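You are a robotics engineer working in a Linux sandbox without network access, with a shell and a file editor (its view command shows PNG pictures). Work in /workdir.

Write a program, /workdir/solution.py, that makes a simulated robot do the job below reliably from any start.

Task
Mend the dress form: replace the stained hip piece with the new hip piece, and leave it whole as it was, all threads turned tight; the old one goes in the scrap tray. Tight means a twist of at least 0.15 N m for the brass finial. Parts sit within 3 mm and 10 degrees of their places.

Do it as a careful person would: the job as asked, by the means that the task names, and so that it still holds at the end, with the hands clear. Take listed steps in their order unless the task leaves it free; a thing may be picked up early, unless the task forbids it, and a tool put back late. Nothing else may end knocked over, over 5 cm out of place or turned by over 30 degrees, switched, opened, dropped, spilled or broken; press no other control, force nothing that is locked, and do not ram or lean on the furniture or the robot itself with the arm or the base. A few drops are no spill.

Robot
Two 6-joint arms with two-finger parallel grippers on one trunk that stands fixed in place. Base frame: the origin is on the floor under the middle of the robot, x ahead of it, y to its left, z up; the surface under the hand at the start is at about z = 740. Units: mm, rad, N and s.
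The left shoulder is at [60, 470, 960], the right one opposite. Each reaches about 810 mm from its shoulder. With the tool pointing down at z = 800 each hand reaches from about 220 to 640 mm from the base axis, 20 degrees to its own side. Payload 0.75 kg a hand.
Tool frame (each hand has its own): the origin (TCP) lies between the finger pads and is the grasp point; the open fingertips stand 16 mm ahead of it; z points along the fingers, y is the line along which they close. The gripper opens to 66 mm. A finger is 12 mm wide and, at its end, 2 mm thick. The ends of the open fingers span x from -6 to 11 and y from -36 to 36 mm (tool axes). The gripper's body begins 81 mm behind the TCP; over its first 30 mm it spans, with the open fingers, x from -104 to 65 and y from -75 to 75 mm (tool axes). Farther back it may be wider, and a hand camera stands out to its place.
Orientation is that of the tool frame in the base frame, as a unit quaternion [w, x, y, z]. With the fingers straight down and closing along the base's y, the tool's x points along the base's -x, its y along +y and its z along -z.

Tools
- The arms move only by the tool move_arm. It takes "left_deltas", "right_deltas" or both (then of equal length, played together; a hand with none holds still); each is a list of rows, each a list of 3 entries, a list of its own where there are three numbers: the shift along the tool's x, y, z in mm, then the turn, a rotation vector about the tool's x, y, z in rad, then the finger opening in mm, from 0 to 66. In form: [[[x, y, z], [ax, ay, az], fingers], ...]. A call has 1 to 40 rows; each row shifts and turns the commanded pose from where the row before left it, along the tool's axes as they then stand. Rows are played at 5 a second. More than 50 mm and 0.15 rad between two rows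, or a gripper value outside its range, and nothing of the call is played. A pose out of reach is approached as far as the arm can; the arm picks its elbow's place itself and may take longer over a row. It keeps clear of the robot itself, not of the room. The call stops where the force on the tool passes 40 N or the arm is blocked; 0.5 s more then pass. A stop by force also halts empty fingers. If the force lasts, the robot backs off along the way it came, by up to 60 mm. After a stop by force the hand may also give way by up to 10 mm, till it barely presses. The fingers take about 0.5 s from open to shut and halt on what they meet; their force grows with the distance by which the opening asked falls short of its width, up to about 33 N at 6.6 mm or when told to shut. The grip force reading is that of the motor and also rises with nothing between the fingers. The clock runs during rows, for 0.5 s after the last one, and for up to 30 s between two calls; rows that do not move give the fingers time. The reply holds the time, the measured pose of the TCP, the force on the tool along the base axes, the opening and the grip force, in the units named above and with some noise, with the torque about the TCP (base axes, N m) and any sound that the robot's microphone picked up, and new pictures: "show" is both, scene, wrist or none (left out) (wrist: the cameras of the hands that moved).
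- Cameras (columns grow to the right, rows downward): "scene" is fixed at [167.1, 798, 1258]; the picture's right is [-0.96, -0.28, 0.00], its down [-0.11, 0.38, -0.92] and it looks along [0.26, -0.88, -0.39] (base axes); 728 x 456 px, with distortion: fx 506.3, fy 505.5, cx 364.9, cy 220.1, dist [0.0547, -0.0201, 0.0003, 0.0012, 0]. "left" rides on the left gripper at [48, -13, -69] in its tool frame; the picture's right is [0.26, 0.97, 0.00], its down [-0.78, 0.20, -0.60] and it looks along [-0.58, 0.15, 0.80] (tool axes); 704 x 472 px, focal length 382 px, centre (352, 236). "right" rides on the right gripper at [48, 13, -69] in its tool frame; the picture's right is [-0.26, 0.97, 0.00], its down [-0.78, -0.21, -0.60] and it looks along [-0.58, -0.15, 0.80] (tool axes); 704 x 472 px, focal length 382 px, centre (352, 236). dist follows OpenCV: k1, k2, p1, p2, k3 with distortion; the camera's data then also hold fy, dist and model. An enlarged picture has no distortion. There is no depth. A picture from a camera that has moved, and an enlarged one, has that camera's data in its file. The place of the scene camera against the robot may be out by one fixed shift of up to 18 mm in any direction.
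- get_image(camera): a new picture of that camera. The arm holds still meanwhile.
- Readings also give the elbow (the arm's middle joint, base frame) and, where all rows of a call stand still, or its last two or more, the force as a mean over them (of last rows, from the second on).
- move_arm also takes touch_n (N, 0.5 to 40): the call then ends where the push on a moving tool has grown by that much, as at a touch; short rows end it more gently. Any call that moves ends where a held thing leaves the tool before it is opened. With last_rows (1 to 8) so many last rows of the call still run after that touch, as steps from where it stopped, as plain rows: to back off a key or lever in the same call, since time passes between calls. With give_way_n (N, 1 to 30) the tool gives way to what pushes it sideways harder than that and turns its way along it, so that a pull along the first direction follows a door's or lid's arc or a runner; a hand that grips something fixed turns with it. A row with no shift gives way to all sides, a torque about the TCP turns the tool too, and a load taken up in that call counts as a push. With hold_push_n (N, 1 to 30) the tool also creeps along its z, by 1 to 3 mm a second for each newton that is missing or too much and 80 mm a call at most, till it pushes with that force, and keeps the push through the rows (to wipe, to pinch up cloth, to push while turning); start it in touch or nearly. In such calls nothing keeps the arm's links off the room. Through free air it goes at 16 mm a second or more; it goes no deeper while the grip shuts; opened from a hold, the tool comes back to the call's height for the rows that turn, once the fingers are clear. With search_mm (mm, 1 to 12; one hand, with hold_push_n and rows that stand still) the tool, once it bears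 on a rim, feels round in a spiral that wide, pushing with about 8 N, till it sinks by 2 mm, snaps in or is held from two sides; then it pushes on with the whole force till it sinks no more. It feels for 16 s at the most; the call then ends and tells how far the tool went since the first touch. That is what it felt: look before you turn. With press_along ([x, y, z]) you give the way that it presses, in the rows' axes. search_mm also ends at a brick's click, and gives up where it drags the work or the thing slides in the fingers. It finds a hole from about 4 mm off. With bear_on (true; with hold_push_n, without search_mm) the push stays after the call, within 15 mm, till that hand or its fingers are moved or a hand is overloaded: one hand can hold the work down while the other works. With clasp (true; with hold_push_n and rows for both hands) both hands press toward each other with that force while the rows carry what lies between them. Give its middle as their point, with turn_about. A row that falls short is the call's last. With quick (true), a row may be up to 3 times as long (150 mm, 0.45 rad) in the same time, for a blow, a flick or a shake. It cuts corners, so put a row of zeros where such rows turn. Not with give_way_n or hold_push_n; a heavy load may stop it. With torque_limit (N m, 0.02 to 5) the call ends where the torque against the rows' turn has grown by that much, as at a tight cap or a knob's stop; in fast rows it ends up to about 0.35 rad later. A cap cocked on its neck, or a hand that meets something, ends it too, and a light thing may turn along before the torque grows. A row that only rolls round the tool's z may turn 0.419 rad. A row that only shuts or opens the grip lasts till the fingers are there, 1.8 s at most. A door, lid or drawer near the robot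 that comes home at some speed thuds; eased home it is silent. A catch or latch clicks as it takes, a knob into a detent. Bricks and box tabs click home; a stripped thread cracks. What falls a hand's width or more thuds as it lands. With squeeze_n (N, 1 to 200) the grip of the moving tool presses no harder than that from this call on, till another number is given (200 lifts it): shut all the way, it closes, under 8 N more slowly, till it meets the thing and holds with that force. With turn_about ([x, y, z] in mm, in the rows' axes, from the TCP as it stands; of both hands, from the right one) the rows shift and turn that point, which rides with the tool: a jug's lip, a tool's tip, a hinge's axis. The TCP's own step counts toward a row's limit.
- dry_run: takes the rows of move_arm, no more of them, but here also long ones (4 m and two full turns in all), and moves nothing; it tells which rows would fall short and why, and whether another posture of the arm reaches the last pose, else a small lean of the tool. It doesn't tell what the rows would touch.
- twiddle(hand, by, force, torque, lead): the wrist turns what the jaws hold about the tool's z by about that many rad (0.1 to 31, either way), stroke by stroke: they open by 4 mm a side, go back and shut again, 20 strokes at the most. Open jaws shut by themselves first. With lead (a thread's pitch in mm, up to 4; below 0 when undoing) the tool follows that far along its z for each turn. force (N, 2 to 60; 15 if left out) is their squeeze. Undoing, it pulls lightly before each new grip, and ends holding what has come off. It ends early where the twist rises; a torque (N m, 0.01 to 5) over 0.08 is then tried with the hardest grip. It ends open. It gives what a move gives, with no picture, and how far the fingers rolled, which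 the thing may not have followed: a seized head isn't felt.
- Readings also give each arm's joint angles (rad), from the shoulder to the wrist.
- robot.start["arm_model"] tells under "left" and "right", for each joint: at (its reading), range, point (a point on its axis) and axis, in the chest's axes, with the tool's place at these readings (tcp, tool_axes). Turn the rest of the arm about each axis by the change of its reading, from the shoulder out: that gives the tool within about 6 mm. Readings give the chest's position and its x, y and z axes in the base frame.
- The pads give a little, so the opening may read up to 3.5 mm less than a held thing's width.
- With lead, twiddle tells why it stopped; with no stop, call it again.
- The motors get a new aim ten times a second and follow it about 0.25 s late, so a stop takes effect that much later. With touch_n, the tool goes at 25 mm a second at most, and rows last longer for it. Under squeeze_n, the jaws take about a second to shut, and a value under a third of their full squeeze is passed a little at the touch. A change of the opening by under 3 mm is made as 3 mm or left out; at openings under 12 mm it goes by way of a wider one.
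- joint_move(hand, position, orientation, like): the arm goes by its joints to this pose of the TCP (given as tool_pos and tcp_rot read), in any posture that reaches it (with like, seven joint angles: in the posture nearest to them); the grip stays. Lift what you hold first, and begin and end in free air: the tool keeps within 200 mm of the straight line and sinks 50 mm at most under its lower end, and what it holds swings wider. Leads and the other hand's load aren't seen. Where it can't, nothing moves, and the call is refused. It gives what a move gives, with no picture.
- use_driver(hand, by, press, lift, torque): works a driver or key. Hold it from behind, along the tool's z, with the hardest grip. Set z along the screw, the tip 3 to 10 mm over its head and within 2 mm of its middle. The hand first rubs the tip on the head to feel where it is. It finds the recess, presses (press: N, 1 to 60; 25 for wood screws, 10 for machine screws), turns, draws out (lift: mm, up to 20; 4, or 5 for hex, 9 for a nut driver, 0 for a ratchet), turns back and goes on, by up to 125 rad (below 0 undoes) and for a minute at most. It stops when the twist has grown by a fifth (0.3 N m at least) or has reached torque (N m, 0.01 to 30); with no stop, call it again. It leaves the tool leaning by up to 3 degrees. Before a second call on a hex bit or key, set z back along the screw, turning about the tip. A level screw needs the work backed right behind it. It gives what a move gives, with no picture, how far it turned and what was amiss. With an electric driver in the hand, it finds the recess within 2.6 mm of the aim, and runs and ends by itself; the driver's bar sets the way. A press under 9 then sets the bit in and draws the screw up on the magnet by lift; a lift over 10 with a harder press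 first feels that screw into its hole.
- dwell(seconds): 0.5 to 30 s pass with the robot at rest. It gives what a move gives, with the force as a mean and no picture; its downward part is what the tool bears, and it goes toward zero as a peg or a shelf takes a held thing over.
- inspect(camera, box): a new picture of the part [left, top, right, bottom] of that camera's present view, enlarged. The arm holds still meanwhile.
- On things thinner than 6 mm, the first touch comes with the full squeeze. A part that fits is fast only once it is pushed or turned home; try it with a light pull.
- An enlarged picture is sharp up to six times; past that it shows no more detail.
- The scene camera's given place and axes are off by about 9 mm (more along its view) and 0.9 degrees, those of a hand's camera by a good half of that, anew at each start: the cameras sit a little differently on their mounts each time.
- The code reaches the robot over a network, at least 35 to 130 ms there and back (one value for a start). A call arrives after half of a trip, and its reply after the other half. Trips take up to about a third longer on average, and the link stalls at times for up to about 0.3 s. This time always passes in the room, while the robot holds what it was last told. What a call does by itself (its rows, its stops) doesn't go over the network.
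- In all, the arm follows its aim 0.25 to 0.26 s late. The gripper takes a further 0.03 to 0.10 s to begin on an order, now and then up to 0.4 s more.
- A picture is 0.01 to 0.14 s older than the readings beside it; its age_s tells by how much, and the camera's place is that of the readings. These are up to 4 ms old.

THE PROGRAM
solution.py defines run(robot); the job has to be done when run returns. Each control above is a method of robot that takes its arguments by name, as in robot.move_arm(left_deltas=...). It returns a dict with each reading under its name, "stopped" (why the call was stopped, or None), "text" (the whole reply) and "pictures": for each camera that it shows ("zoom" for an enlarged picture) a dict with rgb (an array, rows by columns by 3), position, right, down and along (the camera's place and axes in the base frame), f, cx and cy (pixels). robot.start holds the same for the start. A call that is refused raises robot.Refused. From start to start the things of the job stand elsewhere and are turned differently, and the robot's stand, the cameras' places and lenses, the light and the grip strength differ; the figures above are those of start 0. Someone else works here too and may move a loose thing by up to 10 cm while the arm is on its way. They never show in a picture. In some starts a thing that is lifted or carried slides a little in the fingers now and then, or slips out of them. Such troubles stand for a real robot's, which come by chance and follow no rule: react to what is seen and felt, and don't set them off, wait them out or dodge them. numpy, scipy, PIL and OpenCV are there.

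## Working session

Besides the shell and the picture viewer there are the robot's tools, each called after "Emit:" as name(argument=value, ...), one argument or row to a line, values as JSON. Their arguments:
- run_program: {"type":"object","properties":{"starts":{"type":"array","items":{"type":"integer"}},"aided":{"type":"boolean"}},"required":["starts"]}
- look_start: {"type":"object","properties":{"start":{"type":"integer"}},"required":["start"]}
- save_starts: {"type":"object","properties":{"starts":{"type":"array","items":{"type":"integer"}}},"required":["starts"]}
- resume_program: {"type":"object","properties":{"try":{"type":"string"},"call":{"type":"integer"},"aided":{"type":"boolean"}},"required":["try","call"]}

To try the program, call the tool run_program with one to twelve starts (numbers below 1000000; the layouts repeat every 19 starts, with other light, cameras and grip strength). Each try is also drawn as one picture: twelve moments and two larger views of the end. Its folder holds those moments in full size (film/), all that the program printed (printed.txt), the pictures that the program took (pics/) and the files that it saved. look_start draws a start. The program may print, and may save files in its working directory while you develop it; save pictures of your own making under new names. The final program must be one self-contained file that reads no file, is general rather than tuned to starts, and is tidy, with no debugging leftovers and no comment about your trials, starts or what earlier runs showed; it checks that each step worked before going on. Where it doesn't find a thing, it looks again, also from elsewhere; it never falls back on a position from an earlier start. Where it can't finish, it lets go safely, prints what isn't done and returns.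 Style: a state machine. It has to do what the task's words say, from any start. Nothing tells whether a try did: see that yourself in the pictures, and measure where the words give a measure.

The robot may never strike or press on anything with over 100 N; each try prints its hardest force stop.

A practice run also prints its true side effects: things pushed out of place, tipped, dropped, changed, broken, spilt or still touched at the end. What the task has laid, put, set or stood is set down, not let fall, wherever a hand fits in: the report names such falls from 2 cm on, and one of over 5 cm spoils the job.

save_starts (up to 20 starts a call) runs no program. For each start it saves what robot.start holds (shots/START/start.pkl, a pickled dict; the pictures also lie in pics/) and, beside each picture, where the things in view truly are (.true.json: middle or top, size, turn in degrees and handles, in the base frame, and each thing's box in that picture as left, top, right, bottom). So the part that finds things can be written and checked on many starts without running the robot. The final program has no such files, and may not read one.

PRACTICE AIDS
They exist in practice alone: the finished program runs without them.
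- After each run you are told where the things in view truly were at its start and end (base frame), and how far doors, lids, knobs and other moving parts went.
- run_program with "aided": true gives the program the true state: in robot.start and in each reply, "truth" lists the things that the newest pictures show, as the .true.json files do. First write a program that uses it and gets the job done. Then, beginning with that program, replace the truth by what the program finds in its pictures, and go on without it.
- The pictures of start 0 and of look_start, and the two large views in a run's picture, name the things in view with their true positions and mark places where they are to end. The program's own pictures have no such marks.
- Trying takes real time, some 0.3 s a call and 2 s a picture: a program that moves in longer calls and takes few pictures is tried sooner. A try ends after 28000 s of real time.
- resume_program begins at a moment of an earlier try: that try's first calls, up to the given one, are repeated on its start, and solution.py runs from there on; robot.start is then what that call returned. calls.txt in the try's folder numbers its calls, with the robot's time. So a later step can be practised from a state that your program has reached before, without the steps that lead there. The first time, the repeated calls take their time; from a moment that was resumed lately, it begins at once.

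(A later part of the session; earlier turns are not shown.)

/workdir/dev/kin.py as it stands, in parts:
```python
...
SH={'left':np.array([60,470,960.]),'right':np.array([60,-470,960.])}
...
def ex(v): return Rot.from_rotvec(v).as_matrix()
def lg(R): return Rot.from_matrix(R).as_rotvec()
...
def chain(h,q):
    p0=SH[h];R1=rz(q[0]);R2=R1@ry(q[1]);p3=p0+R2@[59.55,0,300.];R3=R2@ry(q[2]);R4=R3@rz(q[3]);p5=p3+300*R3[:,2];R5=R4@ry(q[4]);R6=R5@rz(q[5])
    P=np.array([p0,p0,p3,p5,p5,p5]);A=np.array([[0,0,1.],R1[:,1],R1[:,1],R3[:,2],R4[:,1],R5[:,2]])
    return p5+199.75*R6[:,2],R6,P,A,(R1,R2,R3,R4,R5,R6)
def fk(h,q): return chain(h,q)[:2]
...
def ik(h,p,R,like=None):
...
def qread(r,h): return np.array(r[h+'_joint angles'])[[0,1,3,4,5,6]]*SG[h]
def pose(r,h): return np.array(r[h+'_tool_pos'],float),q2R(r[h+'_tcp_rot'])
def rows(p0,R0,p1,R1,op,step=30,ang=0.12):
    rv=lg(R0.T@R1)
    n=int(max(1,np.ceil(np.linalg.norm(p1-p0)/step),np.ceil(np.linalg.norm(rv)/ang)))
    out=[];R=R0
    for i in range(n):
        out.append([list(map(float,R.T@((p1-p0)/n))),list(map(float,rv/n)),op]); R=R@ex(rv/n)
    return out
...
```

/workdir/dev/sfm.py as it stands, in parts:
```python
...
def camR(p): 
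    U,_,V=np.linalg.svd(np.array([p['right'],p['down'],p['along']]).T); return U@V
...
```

Emit:
run_program(
  starts=[0],
)

```text
start 0: the program ran to its end; ended at 230 s after 166 calls; force stops 0; side effects: none; picture: runs/004_start0/film.png
truly, at the start (base frame, mm): dress form stand middle [465.0, 86.0, 851.0], turned -110.0 degrees; new hip piece middle [253.0, 279.0, 783.0], turned -70.0 degrees; bust piece middle [463.0, 86.0, 894.0], turned -110.0 degrees; oak neck ring middle [465.0, 86.0, 943.0], turned -110.0 degrees; brass finial middle [465.0, 86.0, 964.0], turned -110.0 degrees; stained hip piece middle [465.0, 86.0, 819.0], turned -110.0 degrees; form scrap top [357.0, -320.0, 744.0], turned -91.0 degrees; spare part board middle [293.0, 277.0, 746.0], turned -68.0 degrees; scrap tray middle [357.0, -320.0, 757.0], turned -91.0 degrees
truly, at the end (base frame, mm): dress form stand middle [465.0, 86.0, 851.0], turned -110.0 degrees; new hip piece middle [253.0, 279.0, 783.0], turned -70.0 degrees; bust piece middle [463.0, 86.0, 894.0], turned -110.0 degrees; oak neck ring middle [465.0, 86.0, 943.0], turned -110.0 degrees; brass finial middle [465.0, 86.0, 964.0], turned -110.0 degrees; stained hip piece middle [465.0, 86.0, 819.0], turned -110.0 degrees; form scrap top [357.0, -320.0, 744.0], turned -91.0 degrees; scrap tray middle [357.0, -320.0, 757.0], turned -91.0 degrees; spare part board middle [293.0, 277.0, 746.0], turned -68.0 degrees; dress form leaflet middle [669.0, 122.0, 873.0], turned -92.0 degrees
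 0.01] None
right j4- 202.8 err mrad [-0.1 10.8 11.9  0.8  8.7  2.5] F [0.1, -0.9, -0.6] [-0.03, 0.0, 0.04] None
right j4- 203.5 err mrad [-1.7 10.1 11.9  4.   6.1 -5.1] F [-0.4, 0.0, -1.4] [0.01, 0.01, 0.0] None
right j4- 204.3 err mrad [-1.2 10.5 11.8  3.4  3.5 -0.8] F [0.5, 0.4, -0.4] [0.0, 0.0, 0.04] None
right j4- 205.0 err mrad [-1.   9.8 12.6 -0.4  2.   0.6] F [0.7, 0.6, -0.5] [0.0, 0.06, -0.04] None
right j4- 205.8 err mrad [-1.   9.7 12.4  0.1  7.2  0. ] F [-1.4, -0.6, -0.7] [0.03, 0.02, 0.01] None
right j4- 206.5 err mrad [-0.6  9.5 13.  -2.2  0.1  2.9] F [0.0, 0.2, -0.1] [-0.05, -0.01, -0.01] None
right j4- 207.3 err mrad [-0.5  9.2 13.5 -3.8  6.7  3.4] F [0.6, -0.4, -0.4] [-0.02, -0.02, 0.03] None
right j4- 208.0 err mrad [ 0.9 10.5 12.9 -8.6  3.1 10.4] F [0.2, -0.1, 0.2] [-0.04, 0.02, -0.06] None
right j4-- 208.8 err mrad [ 0.2 10.  12.3  1.2  6.3  2.1] F [0.5, 0.8, -0.1] [-0.02, 0.04, -0.04] None
right dwell 210.3 err mrad [-0.  10.1 11.7 -1.8  5.3 -0.3] F [0.2, -0.1, 0.1] [-0.02, -0.02, -0.03] None
right dwell 214.9 err mrad [-0.1  9.2 11.3  2.   4.5 -3.3] F [-0.1, -0.3, 0.4] [0.0, 0.05, 0.03] None
right j5+ 215.6 err mrad [  0.2   9.2  10.9  11.8   4.6 -16.2] F [-0.5, -0.7, -0.6] [-0.02, -0.03, 0.03] None
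right dwell 217.2 err mrad [  0.5   9.3  10.2  12.6   5.3 -17. ] F [-0.6, -0.2, -0.8] [-0.04, -0.03, 0.02] None
right j5- 217.9 err mrad [ 1.  10.4 10.1 -7.1  6.   8.1] F [0.1, -0.4, 0.2] [0.02, 0.01, -0.05] None
right j5- 218.7 err mrad [  1.6   9.9  11.7 -15.5   4.7  20.9] F [0.8, -0.1, -0.6] [-0.03, 0.04, -0.02] None
right j5- 219.5 err mrad [-0.4  9.8 10.7  3.9  3.2 -2. ] F [-0.1, 0.2, -0.5] [0.01, 0.01, 0.01] None
right j5- 220.2 err mrad [ 0.3  9.9 10.3  2.1  4.7  6.6] F [-0.4, 0.4, -0.8] [0.02, -0.01, -0.02] None
right j5- 221.0 err mrad [  0.   10.4  10.3 -15.3  -0.3  15.4] F [0.2, -0.4, 1.3] [-0.05, 0.03, -0.01] None
right j5- 221.9 err mrad [ -0.7   8.6  11.9 -16.4   3.5  16.3] F [-1.3, 0.5, 0.2] [-0.02, -0.02, -0.01] None
right j5- 222.7 err mrad [ -0.1   8.8  11.7 -13.1  -0.1  18.8] F [0.5, 0.4, -0.6] [-0.01, 0.02, -0.03] None
right j5- 223.4 err mrad [-0.   9.  10.9 -6.4  0.9 13.4] F [0.4, -0.1, 0.0] [-0.05, 0.02, -0.06] None
right j5-- 224.2 err mrad [-0.7  9.  11.1  7.2 -2.4 -0.2] F [-1.0, 0.2, -1.2] [0.0, 0.02, -0.04] None
right dwell 225.7 err mrad [-0.1  9.1 11.4  6.  -2.2  1.3] F [-0.2, 0.5, -0.5] [0.01, 0.01, 0.0] None
right dwell 230.3 err mrad [-0.7  8.9 10.9  7.8 -2.1 -0.9] F [0.1, 0.0, -0.4] [0.03, -0.03, 0.0] None
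```

```bash
cd /workdir; grep '^left [jd]' runs/004_start0/printed.txt | grep -v allow | cut -c6-
```

```text
jm 2.4 err mrad [-5.  17.2  2.  -8.4  2.2  0.2] F [1.5, -2.4, -0.2] [-0.01, 0.01, 0.03] None
dwell 3.9 err mrad [-5.  16.9  3.  -7.3  1.8 -1. ] F [2.0, -2.9, 0.7] [0.03, 0.0, 0.02] None
dwell 6.5 err mrad [-4.3 16.2  4.3 -7.   0.9 -1.2] F [1.9, -2.0, 0.4] [-0.02, 0.01, 0.05] None
dwell 12.0 err mrad [ -4.1  15.2   4.4 -13.    4.2   5.2] F [0.9, -1.7, -0.3] [-0.03, 0.01, 0.04] None
dwell 22.6 err mrad [ -2.2  13.9   5.8 -14.6   2.7   7.6] F [0.3, -1.0, -0.3] [0.0, 0.02, 0.04] None
j0+ 23.5 err mrad [-8.6 13.1  7.6  4.1  0.2 -6.5] F [1.3, -2.2, 1.7] [-0.01, -0.01, -0.02] None
dwell 25.1 err mrad [-7.2 12.9  7.5 -1.8 -0.  -0.3] F [0.9, -1.5, 2.2] [0.0, 0.0, 0.02] None
j0- 25.8 err mrad [ -2.5  12.7   7.9   9.6   1.2 -11.4] F [1.7, -1.1, 0.6] [0.0, 0.0, -0.01] None
j0- 26.6 err mrad [ 1.6 12.6  8.8 -0.6 -2.2 -6.1] F [0.2, -2.6, -0.1] [-0.01, 0.0, 0.03] None
j0- 27.3 err mrad [ 8.1 12.2  8.3 -5.2 -1.3  1.6] F [0.7, 1.2, -0.1] [0.0, 0.01, -0.03] None
j0- 28.1 err mrad [  8.7  12.2   9.9   7.6  -6.3 -10.5] F [1.2, -0.9, 0.2] [0.01, 0.07, 0.04] None
j0- 28.9 err mrad [ 6.  12.5  8.2  6.2  0.2 -6.8] F [0.5, 0.3, 0.3] [0.0, 0.0, -0.03] None
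j0- 29.6 err mrad [ 6.8 13.1  7.8 -5.7  2.5 -0.8] F [0.5, -0.6, -0.6] [-0.01, -0.05, -0.04] None
j0- 30.4 err mrad [  6.6  13.1   8.7   6.2   0.8 -11.6] F [0.6, -0.6, -0.4] [0.0, 0.03, 0.05] None
j0- 31.1 err mrad [ 7.4 13.1  8.7  5.  -1.5 -6.5] F [0.9, -0.6, 0.3] [-0.03, 0.02, -0.01] None
j0-- 31.9 err mrad [ 4.  12.   8.7 -5.1  5.7  0.7] F [1.3, -0.2, 0.0] [0.0, 0.03, 0.05] None
dwell 33.4 err mrad [ 3.7 11.9  8.  -7.7  4.8  2.3] F [1.8, -0.1, 0.3] [0.0, 0.06, 0.06] None
dwell 38.0 err mrad [ 2.9 11.6  8.2 -7.   5.5  1.2] F [-0.1, 0.2, -0.9] [0.01, 0.0, 0.03] None
j1+ 39.1 err mrad [  2.8   2.1  11.6  10.7   2.6 -15.1] F [-0.6, 1.1, 0.7] [0.06, 0.04, 0.02] None
dwell 40.7 err mrad [  1.5   3.3  10.7   9.8   5.6 -14.3] F [0.0, 0.4, 0.1] [-0.01, 0.01, 0.04] None
j1- 41.4 err mrad [ 1.9  7.3  9.9 -4.6  6.5 -2. ] F [-0.2, -0.1, -2.1] [-0.04, -0.05, -0.01] None
j1- 42.2 err mrad [ 1.3 12.  11.2  0.3  5.9 -2.6] F [0.2, -0.8, -0.3] [0.03, 0.03, 0.06] None
j1- 42.9 err mrad [  2.8  16.6  10.2 -10.3   3.    6.4] F [0.7, -0.4, -1.0] [0.02, 0.0, 0.02] None
j1- 43.7 err mrad [  2.   18.7  11.2 -19.3   3.9  18.1] F [1.0, -0.2, -0.9] [-0.04, -0.03, 0.01] None
j1- 44.4 err mrad [ 2.3 18.8 10.3  3.3  4.6 -8.6] F [1.3, -1.5, -0.7] [-0.02, -0.01, 0.0] None
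j1- 45.2 err mrad [  1.3  20.2   9.2 -13.1  10.    6.7] F [1.5, -0.7, -1.1] [-0.04, 0.0, 0.0] None
j1- 46.0 err mrad [ 1.3 17.1  8.8  0.1  6.5 -7. ] F [1.1, -1.2, -1.0] [-0.03, 0.03, 0.04] None
j1- 46.7 err mrad [ 2.6 19.7 10.2 -5.6  2.8 -2.6] F [0.1, -0.8, -0.9] [0.01, 0.0, 0.02] None
j1-- 47.5 err mrad [ 1.5 15.3  9.6  1.8  1.1 -5.4] F [0.8, -2.0, 0.4] [0.05, 0.01, 0.05] None
dwell 49.0 err mrad [ 1.3 14.   9.  -1.2  2.5 -2.2] F [1.9, -1.3, 0.6] [-0.03, 0.03, 0.04] None
dwell 53.6 err mrad [ 0.5 13.4  9.9  0.   3.  -3.8] F [1.7, -0.4, 0.0] [0.0, 0.03, 0.02] None
j2+ 54.5 err mrad [ 1.9 12.4  1.1 -1.2  2.6 -4.6] F [2.1, -1.8, 0.2] [0.01, -0.02, -0.02] None
dwell 56.1 err mrad [ 0.3 12.8  0.9 -7.7  7.1  0.7] F [1.0, -0.9, 0.1] [0.01, -0.02, 0.0] None
j2- 56.8 err mrad [ 0.6 12.4  7.4  2.6  2.5 -4.5] F [0.2, -0.6, 0.4] [-0.04, -0.01, 0.01] None
j2- 57.6 err mrad [-0.1 12.4 12.5 -2.4  3.1 -3.4] F [0.5, 0.2, -0.4] [0.01, -0.04, -0.05] None
j2- 58.3 err mrad [ 0.2 11.8 18.4 -3.4  2.9  1.9] F [0.1, 0.0, 0.0] [0.01, 0.04, -0.03] None
j2- 59.2 err mrad [ 0.8 11.6 15.2 -7.   6.8  7.1] F [-0.3, 0.9, 0.4] [0.06, 0.03, 0.03] None
j2- 59.9 err mrad [ 1.5 10.4 18.4 -9.8  3.6  9.7] F [0.3, -0.1, -1.8] [-0.01, -0.06, -0.02] None
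j2- 60.7 err mrad [ -0.1  11.3  19.6  14.2   5.6 -13.3] F [0.1, 1.1, -0.7] [0.0, 0.03, -0.02] None
j2- 61.5 err mrad [ -1.2  12.8  17.2  10.3   8.4 -15.3] F [0.3, -0.7, -0.6] [0.01, 0.01, 0.03] None
j2- 62.3 err mrad [-0.8 11.6 16.2 -7.1  5.6  4. ] F [0.6, 0.2, -1.3] [0.0, -0.01, -0.01] None
j2-- 63.0 err mrad [ 0.7 11.1 18.5 -9.2  5.5  4.7] F [-0.7, 0.2, -1.5] [0.02, 0.02, 0.04] None
dwell 64.6 err mrad [ 0.6 11.4 16.  -9.9  3.4  7.2] F [-0.3, -0.5, -0.5] [0.0, 0.0, 0.04] None
dwell 69.2 err mrad [-1.  10.8 13.1 -8.8  6.9  4.9] F [0.5, 0.5, -0.7] [0.02, 0.03, 0.0] None
j3+ 69.9 err mrad [  0.2  10.5  14.  -12.4   2.5   0.2] F [-0.5, 0.3, -0.6] [-0.09, 0.03, 0.0] None
dwell 71.5 err mrad [ 0.9 10.5 14.7 -0.5  1.  -4.2] F [-0.4, -0.2, -0.3] [0.01, 0.03, -0.02] None
j3- 72.2 err mrad [ 0.9 10.4 14.4  3.8  1.2 -3.4] F [-0.2, 0.4, -0.5] [-0.03, 0.0, -0.02] None
j3- 73.0 err mrad [ 0.2 10.5 13.4  3.6  3.4 -3.6] F [0.3, 0.1, -1.2] [0.01, -0.02, 0.0] None
j3- 73.7 err mrad [ -0.4  10.8  13.3  14.8   4.1 -11.1] F [-0.4, 0.3, 0.5] [0.03, 0.04, -0.01] None
j3- 74.5 err mrad [  0.2  10.8  11.9  12.7   4.6 -11.5] F [1.0, -0.7, 0.6] [-0.01, 0.01, -0.09] None
j3- 75.3 err mrad [-0.5 10.2 13.   8.2  4.8 -5. ] F [-0.2, -0.3, -0.7] [0.0, -0.01, 0.02] None
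j3- 76.1 err mrad [-0.6 10.3 12.1  4.9  4.1 -1.3] F [1.5, -0.4, 0.7] [0.05, 0.04, -0.01] None
j3- 76.8 err mrad [-0.1  9.4 12.7  8.1  0.5 -5.8] F [-0.2, -0.6, -0.3] [0.01, 0.0, 0.01] None
j3- 77.6 err mrad [-0.4  9.2 12.9 13.3  0.8 -6.1] F [1.1, -0.6, 0.8] [-0.01, 0.02, 0.02] None
j3-- 78.4 err mrad [-0.6 10.5 12.5  7.5 -0.4 -9.7] F [0.3, -0.4, -0.8] [-0.02, -0.03, -0.03] None
dwell 79.9 err mrad [ -0.6  10.   13.    5.7  -0.6 -11.1] F [-0.1, -0.4, -0.4] [-0.02, -0.02, 0.02] None
dwell 84.5 err mrad [-0.6  9.8 12.5  4.5 -0.1 -9.7] F [0.4, 0.7, -1.4] [-0.03, -0.03, -0.02] None
j4+ 85.2 err mrad [-1.7 10.  12.1 -5.2 -0.3 -0.5] F [0.3, 0.4, -1.1] [-0.01, -0.03, -0.02] None
dwell 86.8 err mrad [-0.4  9.4 12.4 -3.2 -0.9  1.3] F [0.5, -0.1, -0.3] [-0.01, 0.0, -0.03] None
j4- 87.5 err mrad [ 0.5  9.  12.3 -4.4  3.7  3.1] F [-0.2, 1.3, -1.0] [-0.01, -0.02, 0.0] None
j4- 88.3 err mrad [ 0.2  8.9 13.3  4.4 -3.2 -4.2] F [0.0, -0.2, 0.7] [0.05, 0.03, 0.0] None
j4- 89.0 err mrad [ 0.5  8.9 12.5  3.2  2.  -2.7] F [-1.4, 0.3, 1.1] [0.02, -0.01, 0.01] None
j4- 89.8 err mrad [ 0.1  9.1 12.2 -3.3 -1.6 -4.7] F [-0.3, -0.3, 0.3] [0.04, -0.02, 0.06] None
j4- 90.5 err mrad [ 0.6  8.9 12.1 -8.9  2.  -0.4] F [0.6, 1.3, -0.6] [-0.03, -0.02, -0.03] None
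j4- 91.3 err mrad [-1.5  9.2 12.5 -0.1  4.1 -8.2] F [-0.6, 0.5, -0.1] [0.03, 0.0, 0.04] None
j4- 92.1 err mrad [-0.8  9.1 11.7 -2.8  6.1 -4.2] F [0.2, 0.2, 0.1] [-0.03, 0.04, 0.0] None
j4- 92.8 err mrad [-0.1  8.9 11.8 -1.4  9.2 -3. ] F [0.3, -0.1, -0.2] [0.01, 0.0, 0.01] None
j4-- 93.6 err mrad [-0.9  7.7 12.6 -2.5  8.8 -2.3] F [0.5, -0.6, 0.0] [0.06, 0.0, 0.06] None
dwell 95.1 err mrad [-0.9  8.  11.6 -3.5  9.2 -1.2] F [-1.1, 0.2, -0.8] [0.02, -0.01, 0.03] None
dwell 99.7 err mrad [-1.5  9.1  9.9 -5.5  8.5 -0.5] F [0.3, -0.3, 0.6] [-0.01, 0.0, 0.06] None
j5+ 100.4 err mrad [ -0.9   8.4  11.    3.4   1.7 -14.6] F [0.4, 0.8, -0.4] [-0.06, 0.0, -0.04] None
dwell 102.0 err mrad [ -0.9   8.5  11.2   4.    1.4 -15.3] F [0.2, -1.4, -0.4] [-0.04, 0.05, 0.07] None
j5- 102.7 err mrad [ -1.2   8.4  11.7   4.8   1.5 -11.3] F [0.8, 0.3, 0.0] [-0.06, 0.03, 0.04] None
j5- 103.5 err mrad [-1.1  9.2  9.8 -5.1  6.2 -1.3] F [0.0, -0.3, -0.4] [0.02, -0.04, -0.02] None
j5- 104.2 err mrad [-1.5  9.4  9.6 -4.8  6.4  3.2] F [0.2, -0.5, 0.1] [0.03, 0.01, 0.05] None
j5- 105.0 err mrad [-1.5  9.1 11.1  1.3  1.  -3.5] F [-1.5, -0.5, -0.2] [0.02, 0.02, 0.01] None
j5- 105.8 err mrad [-1.2  9.4 10.9  1.1  0.7  1.8] F [-0.5, 0.2, -0.5] [0.04, -0.06, -0.01] None
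j5- 106.5 err mrad [ -1.4   8.9  10.9  10.5   1.8 -13.8] F [0.9, 0.8, -0.2] [-0.01, 0.0, -0.02] None
j5- 107.2 err mrad [-1.1  9.  10.4  9.7  1.8 -7.8] F [0.6, 0.0, 0.5] [-0.05, 0.0, -0.03] None
j5- 108.0 err mrad [-1.1  9.  10.4  9.7  1.8 -2.8] F [0.2, 0.1, 0.1] [-0.02, 0.01, -0.04] None
j5-- 108.9 err mrad [ -1.3   8.9  10.6  11.9   0.7 -12.2] F [-0.1, 0.3, 0.6] [0.02, -0.03, -0.01] None
dwell 110.4 err mrad [ -1.7   8.3  10.8  17.    1.4 -18.5] F [0.8, 0.2, -0.3] [-0.02, 0.01, 0.01] None
dwell 115.0 err mrad [ -2.3   8.1  12.   19.3   1.2 -21.2] F [-0.2, 0.5, 0.2] [0.04, 0.03, 0.01] None
```

```bash
cd /workdir; python3 - <<'E'
import sys; sys.path.insert(0,'dev')
from kin import *
import pickle
np.set_printoptions(precision=1,suppress=True,linewidth=190)
S,L=pickle.load(open('runs/004_start0/log.pkl','rb'))
print(L[0][2].round(2).tolist())
for h,tag,qc,r in L[:30]+L[66:81]:
    p,R=pose(r,h);pc,Rc=fk(h,qc);q=qread(r,h);pq,Rq=fk(h,q)
    print(tag,'dp',p-pc,'dR',lg(R@Rc.T)*1e3,'qerr',(q-qc)*1e3,'fk-read',pq-p,lg(Rq@R.T)*1e3)
S,L=pickle.load(open('runs/003_start0/log.pkl','rb'))
import sfm
for r in L[1:12]:
    h=r['hand'];p,R=pose(r,h);pq,Rq=fk(h,qread(r,h));c=r['pictures'][h];Rc=sfm.camR(c)
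    print(R.T@(c['position']-p),Rq.T@(c['position']-pq),lg(R.T@Rc)*1e3,lg(Rq.T@Rc)*1e3,c['age_s'])
E
```

```text
[-0.74, -0.36, 2.2, 0.9, 0.43, -1.05]
jm dp [-0.3 -2.6 -8.5] dR [ 8.4 20.3 -1.1] qerr [ -5.7  17.1  -0.8 -14.9   3.8   7.6] fk-read [-0.1 -0.5  0.8] [ 0.3  0.4 -1.5]
dwell dp [-0.4 -2.5 -8.7] dR [ 8.4 20.3 -1.1] qerr [ -3.7  17.1   1.2 -14.9   2.8   7.6] fk-read [0.2 0.2 0.2] [ 1.1  1.5 -0.2]
dwell dp [-0.5 -2.2 -8.9] dR [ 8.4 20.3 -1.1] qerr [ -3.7  17.1   3.2 -14.9   2.8   7.6] fk-read [ 0.   0.1 -0.5] [ 2.4  3.  -0.2]
dwell dp [-0.8 -1.6 -9.2] dR [10.6 22.7  0.1] qerr [ -3.7  15.1   5.2 -14.9   2.8   7.6] fk-read [-0.1 -0.1 -0.3] [ 0.2  0.6 -1.3]
dwell dp [-0.8 -1.  -9.3] dR [10.6 22.7  0.1] qerr [ -1.7  13.1   6.2 -14.9   2.8   9.6] fk-read [0.  0.3 0.1] [ 1.2 -0.7 -0.4]
j0+ dp [-1.4 -3.  -8.4] dR [10.6 15.5 -6.4] qerr [-8.7 13.1  6.2  1.1  0.8 -2.4] fk-read [ 0.1 -0.2  0.4] [ 0.5 -0.1 -0.8]
dwell dp [-1.4 -2.7 -8.6] dR [10.8 17.2 -6.5] qerr [-6.7 13.1  6.2  1.1  0.8 -2.4] fk-read [0.5 0.2 0.6] [ 0.3 -1.8  1.3]
j0- dp [-0.  -0.4 -8.1] dR [11.1 13.6  1.5] qerr [-1.7 13.1  8.2  8.1  2.8 -9.4] fk-read [ 0.1  0.5 -0.5] [1.8 1.5 1.4]
j0- dp [ 0.1  0.3 -8.8] dR [ 6.5 17.8  3.2] qerr [ 3.3 13.1  8.2 -5.9 -1.2  0.6] fk-read [ 0.2  0.5 -0.4] [2.  1.9 0.6]
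j0- dp [ 1.2  2.6 -8.8] dR [ 9.4 18.3  7.7] qerr [ 6.3 13.1  8.2 -3.9  0.8  0.6] fk-read [-0.2 -0.3 -0.4] [ 1.8  0.8 -0. ]
j0- dp [ 1.7  2.4 -8.3] dR [ 7.2 13.1  7.1] qerr [ 9.3 13.1  8.2 -0.9 -4.2 -2.4] fk-read [ 0.1  0.1 -0.3] [1.  3.2 0.5]
j0- dp [ 1.4  2.4 -8.3] dR [12.2 14.1  7.8] qerr [ 6.3 13.1  8.2  5.1 -1.2 -4.4] fk-read [ 0.1 -0.2 -0.2] [ 0.7  0.1 -1.6]
j0- dp [ 1.1  2.6 -9.3] dR [ 9.7 20.8 10.7] qerr [ 7.3 13.1  8.2 -5.9  2.8 -1.4] fk-read [ 0.1  0.3 -0.2] [-0.2  0.6  1.2]
j0- dp [ 1.5  2.7 -8.8] dR [ 9.3 16.3 11.3] qerr [ 9.3 13.1  8.2 -5.9 -1.2  2.6] fk-read [ 0.1  0.2 -0.4] [ 1.2  2.7 -2.5]
j0- dp [ 1.7  2.5 -8.7] dR [11.5 14.9  8.2] qerr [ 7.3 13.1  8.2  1.1  0.8 -1.4] fk-read [-0.1  0.2 -0.2] [2.2 1.4 0.1]
j0-- dp [ 0.5  2.4 -9.5] dR [14.2 20.3  9.3] qerr [ 5.3 11.1  8.2 -8.9  3.8  4.6] fk-read [0.1 0.  0.5] [-1.7 -0.3 -1. ]
dwell dp [ 0.4  2.  -9.2] dR [12.5 20.6  8.3] qerr [ 5.3 11.1  8.2 -7.9  2.8  4.6] fk-read [0.2 0.3 0.4] [ 0.2 -1.6 -1. ]
dwell dp [ 0.2  1.9 -9.2] dR [12.5 20.6  8.3] qerr [ 3.3 11.1 10.2 -7.9  2.8  4.6] fk-read [-0.3 -0.1 -0.5] [ 1.5 -0.1 -3. ]
j1+ dp [-0.6  3.3 -5.4] dR [6.4 8.1 9.5] qerr [ 1.3  1.1 10.2  3.1  5.8 -6.4] fk-read [-0.5 -0.2  0.3] [ 1.9  1.6 -1.4]
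dwell dp [-0.7  3.2 -5.8] dR [ 8.4  9.5 10.3] qerr [ 1.3  1.1 10.2  3.1  5.8 -6.4] fk-read [-0.4 -0.1  0.7] [-0.1  0.2 -2.2]
j1- dp [-0.9  2.8 -8. ] dR [10.8 18.   9.4] qerr [ 1.3  6.1 10.2 -5.9  5.8 -1.4] fk-read [-0.3 -0.3  0.3] [-1.5 -0.2 -0.9]
j1- dp [ -0.7   2.5 -10.2] dR [17.4 19.4  7. ] qerr [ 1.3 11.1 10.2 -7.9  7.8  5.6] fk-read [-0.3  0.1  0.2] [ 0.6  2.1 -0.4]
j1- dp [ -0.4   1.8 -12. ] dR [17.6 25.5  5. ] qerr [ 1.3 16.1 10.2 -8.9  3.8  5.6] fk-read [-0.3 -0.3  0.2] [ 0.5 -0.8 -0.9]
j1- dp [ -1.1   1.4 -13.9] dR [23.2 30.6  1.3] qerr [  1.3  19.1  10.2 -21.9   5.8  21.6] fk-read [-0.1 -0.1 -0. ] [ 1.7  0.8 -0.4]
j1- dp [  0.4   2.  -12.2] dR [17.9 23.1  9.3] qerr [ 1.3 19.1 10.2  1.1  7.8 -4.4] fk-read [-0.3  0.2 -0.5] [ 3.8  1.3 -0.2]
j1- dp [ -0.4   2.  -13.8] dR [22.  31.2  9.3] qerr [  1.3  21.1  10.2 -12.9  10.8   7.6] fk-read [-0.1  0.3 -0.8] [2.6 1.3 0. ]
j1- dp [  0.2   1.8 -11.3] dR [15.9 23.   9.9] qerr [ 1.3 17.1  8.2  1.1  5.8 -8.4] fk-read [ 0.2 -0.2  0.4] [-1.3 -1.  -0. ]
j1- dp [  0.2   1.4 -13. ] dR [15.8 27.3  7.9] qerr [ 1.3 20.1  8.2 -5.9  5.8 -1.4] fk-read [ 0.1 -0.2  0.5] [ 1.4 -0.5  0.3]
j1-- dp [  0.4   0.8 -10.4] dR [14.3 19.2  4.6] qerr [ 1.3 15.1  8.2 -0.9  3.8 -2.4] fk-read [0.  0.2 0.3] [1.  0.5 1. ]
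dwell dp [ 0.2  0.9 -9.9] dR [14.3 19.2  4.6] qerr [ 1.3 13.1 10.2 -0.9  3.8 -2.4] fk-read [-0.2  0.5 -0.3] [1.  0.5 1. ]
j4- dp [-1.   2.5 -9.5] dR [15.8 19.9  8.8] qerr [-0.7 10.1 12.2 -1.9 10.8 -1.4] fk-read [-0.1  0.  -0.8] [ 3.   1.6 -0.2]
j4-- dp [-1.3  2.2 -9.6] dR [15.2 20.1  7.6] qerr [-0.7 10.1 12.2 -3.9 10.8 -1.4] fk-read [ 0.2  0.2 -1. ] [2.2 2.7 1.6]
dwell dp [-1.2  2.1 -9.4] dR [15.2 20.1  7.6] qerr [-0.7 10.1 12.2 -3.9 10.8  0.6] fk-read [ 0.1  0.3 -1.2] [3.8 2.2 0.6]
dwell dp [-1.1  1.4 -9.1] dR [13.4 20.4  6.6] qerr [-1.7  8.1 10.2 -3.9  7.8  0.6] fk-read [-0.1 -0.   0.4] [ 1.1 -2.  -1.7]
j5+ dp [-0.8  0.8 -8.2] dR [ 4.6 17.   6.8] qerr [ -1.7   8.1  10.2   1.1   2.8 -14.4] fk-read [-0.2 -0.2  0.2] [-1.5  0.9  0.6]
dwell dp [-0.8  0.8 -8.3] dR [ 4.6 17.   6.8] qerr [ -1.7   8.1  10.2   1.1   2.8 -11.4] fk-read [-0.2 -0.2  0.3] [ 0.9  0.  -0.9]
j5- dp [-0.9  0.8 -8.4] dR [ 8.6 15.5  4.3] qerr [-1.7  8.1 12.2  1.1  2.8 -6.4] fk-read [-0.4  0.1 -0.4] [ 2.2  1.5 -0.9]
j5- dp [-1.   1.1 -8.9] dR [11.7 19.7  5.6] qerr [-1.7  8.1 12.2 -3.9  5.8 -1.4] fk-read [-0.5  0.2 -0.5] [ 1.4  0.1 -1.1]
j5- dp [-1.   1.  -8.9] dR [15.7 18.3  3. ] qerr [-1.7  8.1 10.2 -3.9  5.8  3.6] fk-read [-0.2  0.   0.4] [ 0.1 -1.4 -1.1]
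j5- dp [-1.   0.4 -8.6] dR [12.2 15.5  0.7] qerr [-1.7  8.1 10.2 -3.9  0.8  3.6] fk-read [-0.3 -0.3  0.5] [ 0.6 -0.2 -2.5]
j5- dp [-0.9  0.4 -8.6] dR [16.3 14.  -1.8] qerr [-1.7  8.1 10.2 -3.9  0.8  8.6] fk-read [-0.4 -0.3  0.5] [ 0.6 -0.2 -2.5]
j5- dp [-0.5  0.8 -7.9] dR [10.6 12.4  4. ] qerr [ -1.7   8.1  10.2   8.1   2.8 -11.4] fk-read [-0.1 -0.   0.4] [-0.2  0.1 -0.1]
j5- dp [-0.4  0.8 -7.8] dR [14.7 11.   1.5] qerr [-1.7  8.1 10.2  8.1  2.8 -6.4] fk-read [-0.2 -0.   0.3] [-0.2  0.1 -0.1]
j5- dp [-0.4  0.8 -7.8] dR [18.8  9.5 -1.1] qerr [-1.7  8.1 10.2  8.1  2.8 -1.4] fk-read [-0.2 -0.   0.3] [-0.2  0.1 -0.1]
j5-- dp [-0.4  0.6 -7.6] dR [12.  10.6  2. ] qerr [-1.7  8.1 10.2 10.1  0.8 -8.4] fk-read [-0.2 -0.1  0.4] [ 1.1 -0.8 -1.7]
[ 48.42  -11.609 -69.136] [ 48.602 -11.948 -69.335] [-543.167 -418.914 1262.151] [-543.564 -418.296 1262.395] 0.017
[ 46.777 -12.839 -69.12 ] [ 46.599 -12.604 -69.044] [-543.295 -416.618 1264.677] [-544.569 -419.144 1262.02 ] 0.028
[ 47.093 -12.466 -69.849] [ 46.896 -12.457 -69.67 ] [-543.205 -418.236 1263.225] [-544.372 -419.416 1263.645] 0.016
[ 47.009 -12.756 -69.976] [ 46.943 -12.785 -69.911] [-543.59  -418.806 1265.19 ] [-543.969 -418.729 1262.962] 0.026
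[ 46.674 -12.981 -69.808] [ 46.838 -13.027 -69.775] [-542.48  -418.16  1265.187] [-543.394 -418.162 1261.43 ] 0.025
[ 46.873 -12.598 -70.301] [ 46.681 -12.85  -70.256] [-542.447 -417.236 1262.724] [-544.18  -419.932 1263.643] 0.033
[ 47.074 -11.884 -69.572] [ 47.152 -11.345 -69.791] [-543.556 -417.617 1265.236] [-545.691 -418.301 1262.156] 0.046
[ 46.822 -12.453 -69.506] [ 47.093 -12.815 -69.418] [-543.491 -418.354 1264.948] [-542.79  -419.03  1262.803] 0.014
[ 47.181 -13.206 -70.01 ] [ 47.142 -12.956 -70.238] [-542.159 -418.988 1264.35 ] [-543.689 -417.709 1261.558] 0.033
[ 46.866 -12.997 -69.823] [ 47.004 -12.787 -69.756] [-544.496 -417.594 1262.919] [-543.499 -418.323 1263.083] 0.033
[ 47.024 -13.535 -69.443] [ 47.352 -13.158 -69.265] [-543.587 -416.951 1264.059] [-544.491 -418.593 1264.473] 0.044
```

```bash
cd /workdir; cat > dev/fit2.py <<'E'
import sys; sys.path.insert(0,'/workdir/dev')
from kin import *
import pickle
from scipy.optimize import least_squares
np.set_printoptions(precision=3,suppress=True,linewidth=170)
D=pickle.load(open(sys.argv[1]+'/sfm.pkl','rb'))
data={}
for h in ('left','right'):
    idx=[i for i,(hh,r) in enumerate(D['V']) if hh==h and D['cnt'][i]>100]
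    P=np.array([pose(D['V'][i][1],h)[0] for i in idx]);R=np.array([pose(D['V'][i][1],h)[1] for i in idx])
    Mr=Rot.from_matrix(R.transpose(0,2,1)@D['R0'][idx]).mean().as_matrix()
    R2=D['R0'][idx]@Mr.T
    A=np.concatenate([R2,np.tile(np.eye(3),(len(idx),1,1))],2).reshape(-1,6);y=(D['C0'][idx]-P).ravel()
    x=np.linalg.lstsq(A,y)[0];print(h,x,(y-A@x).reshape(-1,3).std(0));print(Mr.T)
    pq=np.array([fk(h,qread(D['V'][i][1],h))[0] for i in idx]);print('fk-read',(pq-P).mean(0),(pq-P).std(0))
    like=[qread(D['V'][i][1],h) for i in idx]
    data[h]=dict(idx=idx,m=x[:3],Mr=Mr,Q={'tool':[ik(h,p,r,l) for p,r,l in zip(P,R,like)],'mix':[ik(h,p,r,l) for p,r,l in zip(P,R2,like)],
      'cam':[ik(h,c-r@x[:3],r,l) for c,r,l in zip(D['C0'][idx],R2,like)],'joint':like})
for src in ('tool','mix','cam','joint'):
    def res(x):
        out=[]
        for k,h in enumerate(data):
            d=data[h];y=x[7+12*k:19+12*k]
            for q,i in zip(d['Q'][src],d['idx']):
                p,R=fk(h,q+y[:6]);c=p+R@(d['m']+y[6:9]*100);Rc=R@ex(y[9:12])@d['Mr']
                Rw=ex(x[3:6]);c=(1+x[6])*Rw@(c-[400,0,900])+[400,0,900]+x[:3]*100;Rc=Rw@Rc
                out.append(np.r_[D['C'][i]-c,np.degrees(lg(D['R'][i]@Rc.T))*5])
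        return np.r_[np.ravel(out),x*1]
    s=least_squares(res,np.zeros(31),loss='soft_l1');e=s.fun[:-31].reshape(-1,6)/[1,1,1,5,5,5];x=s.x
    print(src,'rms',e.std(0),'mad',np.median(np.abs(e),0)*1.48)
    print(' world',x[:3]*100,np.degrees(x[3:6]),x[6])
    for k in (0,1): y=x[7+12*k:19+12*k];print('  ',np.degrees(y[:6]),y[6:9]*100,np.degrees(y[9:]))
E
time python3 dev/fit2.py runs/003_start0
```

```text
left [ 47.807 -12.581 -69.385   0.572  -0.281   0.823] [0.15  0.189 0.152]
[[ 0.256  0.967  0.   ]
 [-0.776  0.206 -0.596]
 [-0.577  0.153  0.803]]
fk-read [-0.008  0.042 -0.077] [0.264 0.24  0.332]
right [ 47.736  12.664 -69.333   0.168  -0.26    0.197] [0.162 0.122 0.162]
[[-0.256  0.967  0.   ]
 [-0.776 -0.205 -0.596]
 [-0.576 -0.153  0.803]]
fk-read [-0.037  0.004 -0.01 ] [0.27  0.246 0.387]
tool rms [0.328 0.365 0.397 0.077 0.065 0.072] mad [0.252 0.343 0.431 0.075 0.071 0.073]
 world [ 0.816  4.486 -0.412] [0.992 0.068 0.4  ] 0.013768155101760337
   [-1.097  0.154 -0.23   3.233  0.538 -0.39 ] [-1.508 -3.73  10.334] [-0.044  0.282  0.739]
   [ 0.305  0.221 -0.463 -0.895  1.009  1.365] [-3.818  0.644 -3.035] [ 0.302 -0.401  0.912]
mix rms [0.326 0.376 0.375 0.06  0.062 0.049] mad [0.279 0.349 0.407 0.045 0.052 0.048]
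 world [ 0.742  4.483 -0.51 ] [1.005 0.056 0.397] 0.013638713370440855
   [-1.086  0.15  -0.237  3.237  0.537 -0.389] [-1.513 -3.701 10.33 ] [-0.029  0.289  0.732]
   [ 0.298  0.226 -0.492 -0.894  1.02   1.36 ] [-3.855  0.625 -3.085] [ 0.302 -0.377  0.908]
cam rms [0.355 0.367 0.382 0.062 0.064 0.052] mad [0.337 0.314 0.392 0.047 0.052 0.05 ]
 world [ 0.441  4.968 -1.013] [0.986 0.05  0.425] 0.01360432684934386
   [-1.126  0.161 -0.224  3.242  0.528 -0.394] [-1.492 -3.728 10.385] [-0.035  0.29   0.735]
   [ 0.269  0.198 -0.482 -0.887  1.028  1.36 ] [-3.877  0.612 -3.225] [ 0.292 -0.377  0.911]
joint rms [0.371 0.386 0.439 0.085 0.083 0.054] mad [0.312 0.313 0.482 0.082 0.076 0.049]
 world [ 0.822  4.389 -0.314] [0.987 0.041 0.384] 0.013788474051342986
   [-1.098  0.159 -0.219  3.225  0.524 -0.423] [-1.495 -3.729 10.275] [-0.047  0.237  0.708]
   [ 0.297  0.24  -0.487 -0.889  1.024  1.388] [-3.81   0.643 -2.905] [ 0.269 -0.442  0.935]
real	0m12.190s
user	0m17.616s
sys	0m0.052s
```

```bash
cd /workdir
cat > dev/fit3.py <<'E'
import sys; sys.path.insert(0,'/workdir/dev')
from kin import *
import pickle
from scipy.optimize import least_squares
np.set_printoptions(precision=2,suppress=True,linewidth=170)
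D=pickle.load(open(sys.argv[1]+'/sfm.pkl','rb'))
data={}
for h in ('left','right'):
    idx=[i for i,(hh,r) in enumerate(D['V']) if hh==h and D['cnt'][i]>100]
    P=np.array([pose(D['V'][i][1],h)[0] for i in idx]);R=np.array([pose(D['V'][i][1],h)[1] for i in idx])
    Mr=Rot.from_matrix(R.transpose(0,2,1)@D['R0'][idx]).mean().as_matrix()
    R2=D['R0'][idx]@Mr.T
    like=[qread(D['V'][i][1],h) for i in idx]
    data[h]=dict(idx=idx,m=np.array([47.8,-12.6 if h=='left' else 12.6,-69.35]),Mr=Mr,Q=[ik(h,p,r,l) for p,r,l in zip(P,R2,like)])
def gr(h,q):
    p,R,P,A,Rs=chain(h,q)
    ms=[(0.8,2,(P[1]+P[2])/2),(0.5,3,P[2]+100*Rs[2][:,2]),(0.4,4,P[2]+260*Rs[2][:,2]),(0.1,5,P[3]+50*R[:,2]),(0.8,6,p-110*R[:,2]-10*R[:,0])]
    return np.array([sum(A[j]@np.cross(c-P[j],[0,0,-9.81e-3*m]) for m,k,c in ms if k>j) for j in range(6)])
for h in data: data[h]['G']=[gr(h,q) for q in data[h]['Q']]
for name,pr in (('base t',[3,0,0,0]),('base r',[0,.3,0,0]),('base t r',[3,.3,0,0]),('links',[0,0,2,0]),('grav',[0,0,0,.3]),('all',[3,.3,2,.3])):
    sc=np.r_[[.03]*6,[6]*3,[.01]*3,[pr[0]]*3,[pr[1]/57]*2,[pr[2]]*2,[pr[3]/57]*4]
    def res(x):
        out=[]
        for k,h in enumerate(data):
            d=data[h];y=x[7+23*k:30+23*k]*sc
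            for q,i,g in zip(d['Q'],d['idx'],d['G']):
                p,R,P,A,Rs=chain(h,q+y[:6]+np.r_[0,y[19:23],0]*g);p=p+y[17]*Rs[1][:,2]+y[18]*Rs[2][:,2]
                B=ex(np.r_[y[15:17],0]);p=B@(p-SH[h])+SH[h]+y[12:15];R=B@R
                c=p+R@(d['m']+y[6:9]);Rc=R@ex(y[9:12])@d['Mr']
                Rw=ex(x[3:6]);c=(1+x[6])*Rw@(c-[400,0,900])+[400,0,900]+x[:3]*100;Rc=Rw@Rc
                out.append(np.r_[D['C'][i]-c,np.degrees(lg(D['R'][i]@Rc.T))*5]/0.2)
        return np.r_[np.ravel(out),x]
    s=least_squares(res,np.zeros(53),loss='soft_l1');e=s.fun[:-53].reshape(-1,6)/[1,1,1,5,5,5]*.2;x=s.x
    print(name,round(s.cost),'rms',e.std(0))
    print(' world',x[:3]*100,np.degrees(x[3:6]),x[6])
    for k in (0,1): y=x[7+23*k:30+23*k]*sc;print('  ',np.degrees(y[:6]),y[6:9],np.degrees(y[9:12]),y[12:15],np.degrees(y[15:17]),y[17:19],np.degrees(y[19:]))
E
time python3 dev/fit3.py runs/003_start0
```

```text
base t 206 rms [0.2  0.25 0.23 0.05 0.05 0.04]
 world [ 0.99  4.22 -1.43] [1.04 0.11 0.35] 0.016396717246868166
   [-0.97 -0.06 -0.1   3.24  0.57  0.33] [-1.87 -3.98  9.73] [0.   0.28 0.07] [-0.11 -1.83 -0.8 ] [ 0. -0.] [0. 0.] [ 0. -0.  0.  0.]
   [ 0.27  0.13 -0.35 -0.92  1.01  2.04] [-3.58 -0.29 -3.  ] [ 0.28 -0.41  0.15] [0.11 1.84 0.8 ] [0. 0.] [0. 0.] [0. 0. 0. 0.]
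base r 231 rms [0.3  0.32 0.39 0.03 0.03 0.03]
 world [ 0.66  4.36 -0.99] [0.94 0.16 0.4 ] 0.01410226018204013
   [-1.07 -0.08 -0.3   3.2   0.62  0.28] [-1.74 -4.14  9.89] [0.02 0.19 0.06] [-0.  0. -0.] [0.32 0.11] [-0.  0.] [ 0. -0. -0. -0.]
   [ 0.29  0.19 -0.47 -0.86  1.01  2.14] [-3.68  0.02 -2.67] [ 0.26 -0.41  0.15] [-0.  0.  0.] [-0.03 -0.11] [0. 0.] [0. 0. 0. 0.]
base t r 127 rms [0.19 0.22 0.17 0.02 0.03 0.03]
 world [ 1.05  4.36 -1.89] [1.01 0.18 0.37] 0.016628272475794247
   [-0.99 -0.22 -0.15  3.23  0.61  0.32] [-1.87 -3.99  9.64] [0.02 0.19 0.06] [-0.11 -1.72 -0.49] [0.2 0.1] [-0. -0.] [ 0. -0. -0. -0.]
   [ 0.26  0.05 -0.33 -0.88  1.02  2.08] [-3.63 -0.33 -3.14] [ 0.24 -0.43  0.15] [0.11 1.72 0.48] [-0.09 -0.1 ] [0. 0.] [0. 0. 0. 0.]
links 212 rms [0.19 0.27 0.2  0.05 0.05 0.04]
 world [-0.31  4.33 -1.08] [1.01 0.1  0.38] 0.012510728204794192
   [-1.   -0.02 -0.11  3.25  0.56  0.33] [-1.67 -4.02 10.43] [-0.01  0.28  0.07] [-0. -0. -0.] [0. 0.] [0.8  1.31] [-0. -0.  0.  0.]
   [ 0.25  0.15 -0.4  -0.91  1.02  2.06] [-3.45 -0.26 -2.66] [ 0.28 -0.41  0.15] [-0. -0.  0.] [-0.  0.] [1.48 1.14] [0. 0. 0. 0.]
grav 289 rms [0.33 0.37 0.31 0.04 0.06 0.03]
 world [ 0.72  4.35 -0.01] [1.   0.02 0.39] 0.013719213564645867
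   [-1.07  0.22 -0.04  3.23  0.54  0.27] [-1.8  -4.16 10.56] [-0.02  0.21  0.06] [ 0. -0.  0.] [-0. -0.] [-0. -0.] [-0.01 -0.05  0.31  0.2 ]
   [ 0.3   0.29 -0.19 -0.88  1.02  2.12] [-3.74  0.02 -2.72] [ 0.28 -0.39  0.15] [-0. -0. -0.] [-0.  0.] [0. 0.] [-0.01 -0.08  0.03  0.09]
all 121 rms [0.18 0.22 0.17 0.02 0.03 0.03]
 world [ 0.56  4.38 -1.67] [1.02 0.19 0.37] 0.015500016272752121
   [-1.   -0.22 -0.17  3.22  0.61  0.32] [-1.82 -4.    9.87] [0.02 0.18 0.06] [-0.11 -1.11 -0.35] [0.19 0.1 ] [0.04 0.55] [-0.    0.01  0.   -0.02]
   [ 0.26  0.08 -0.31 -0.88  1.03  2.08] [-3.59 -0.32 -2.95] [ 0.24 -0.43  0.15] [0.11 1.12 0.35] [-0.11 -0.1 ] [0.43 0.36] [-0.   -0.01 -0.01 -0.  ]
real	1m3.607s
user	1m18.938s
sys	0m0.072s
```

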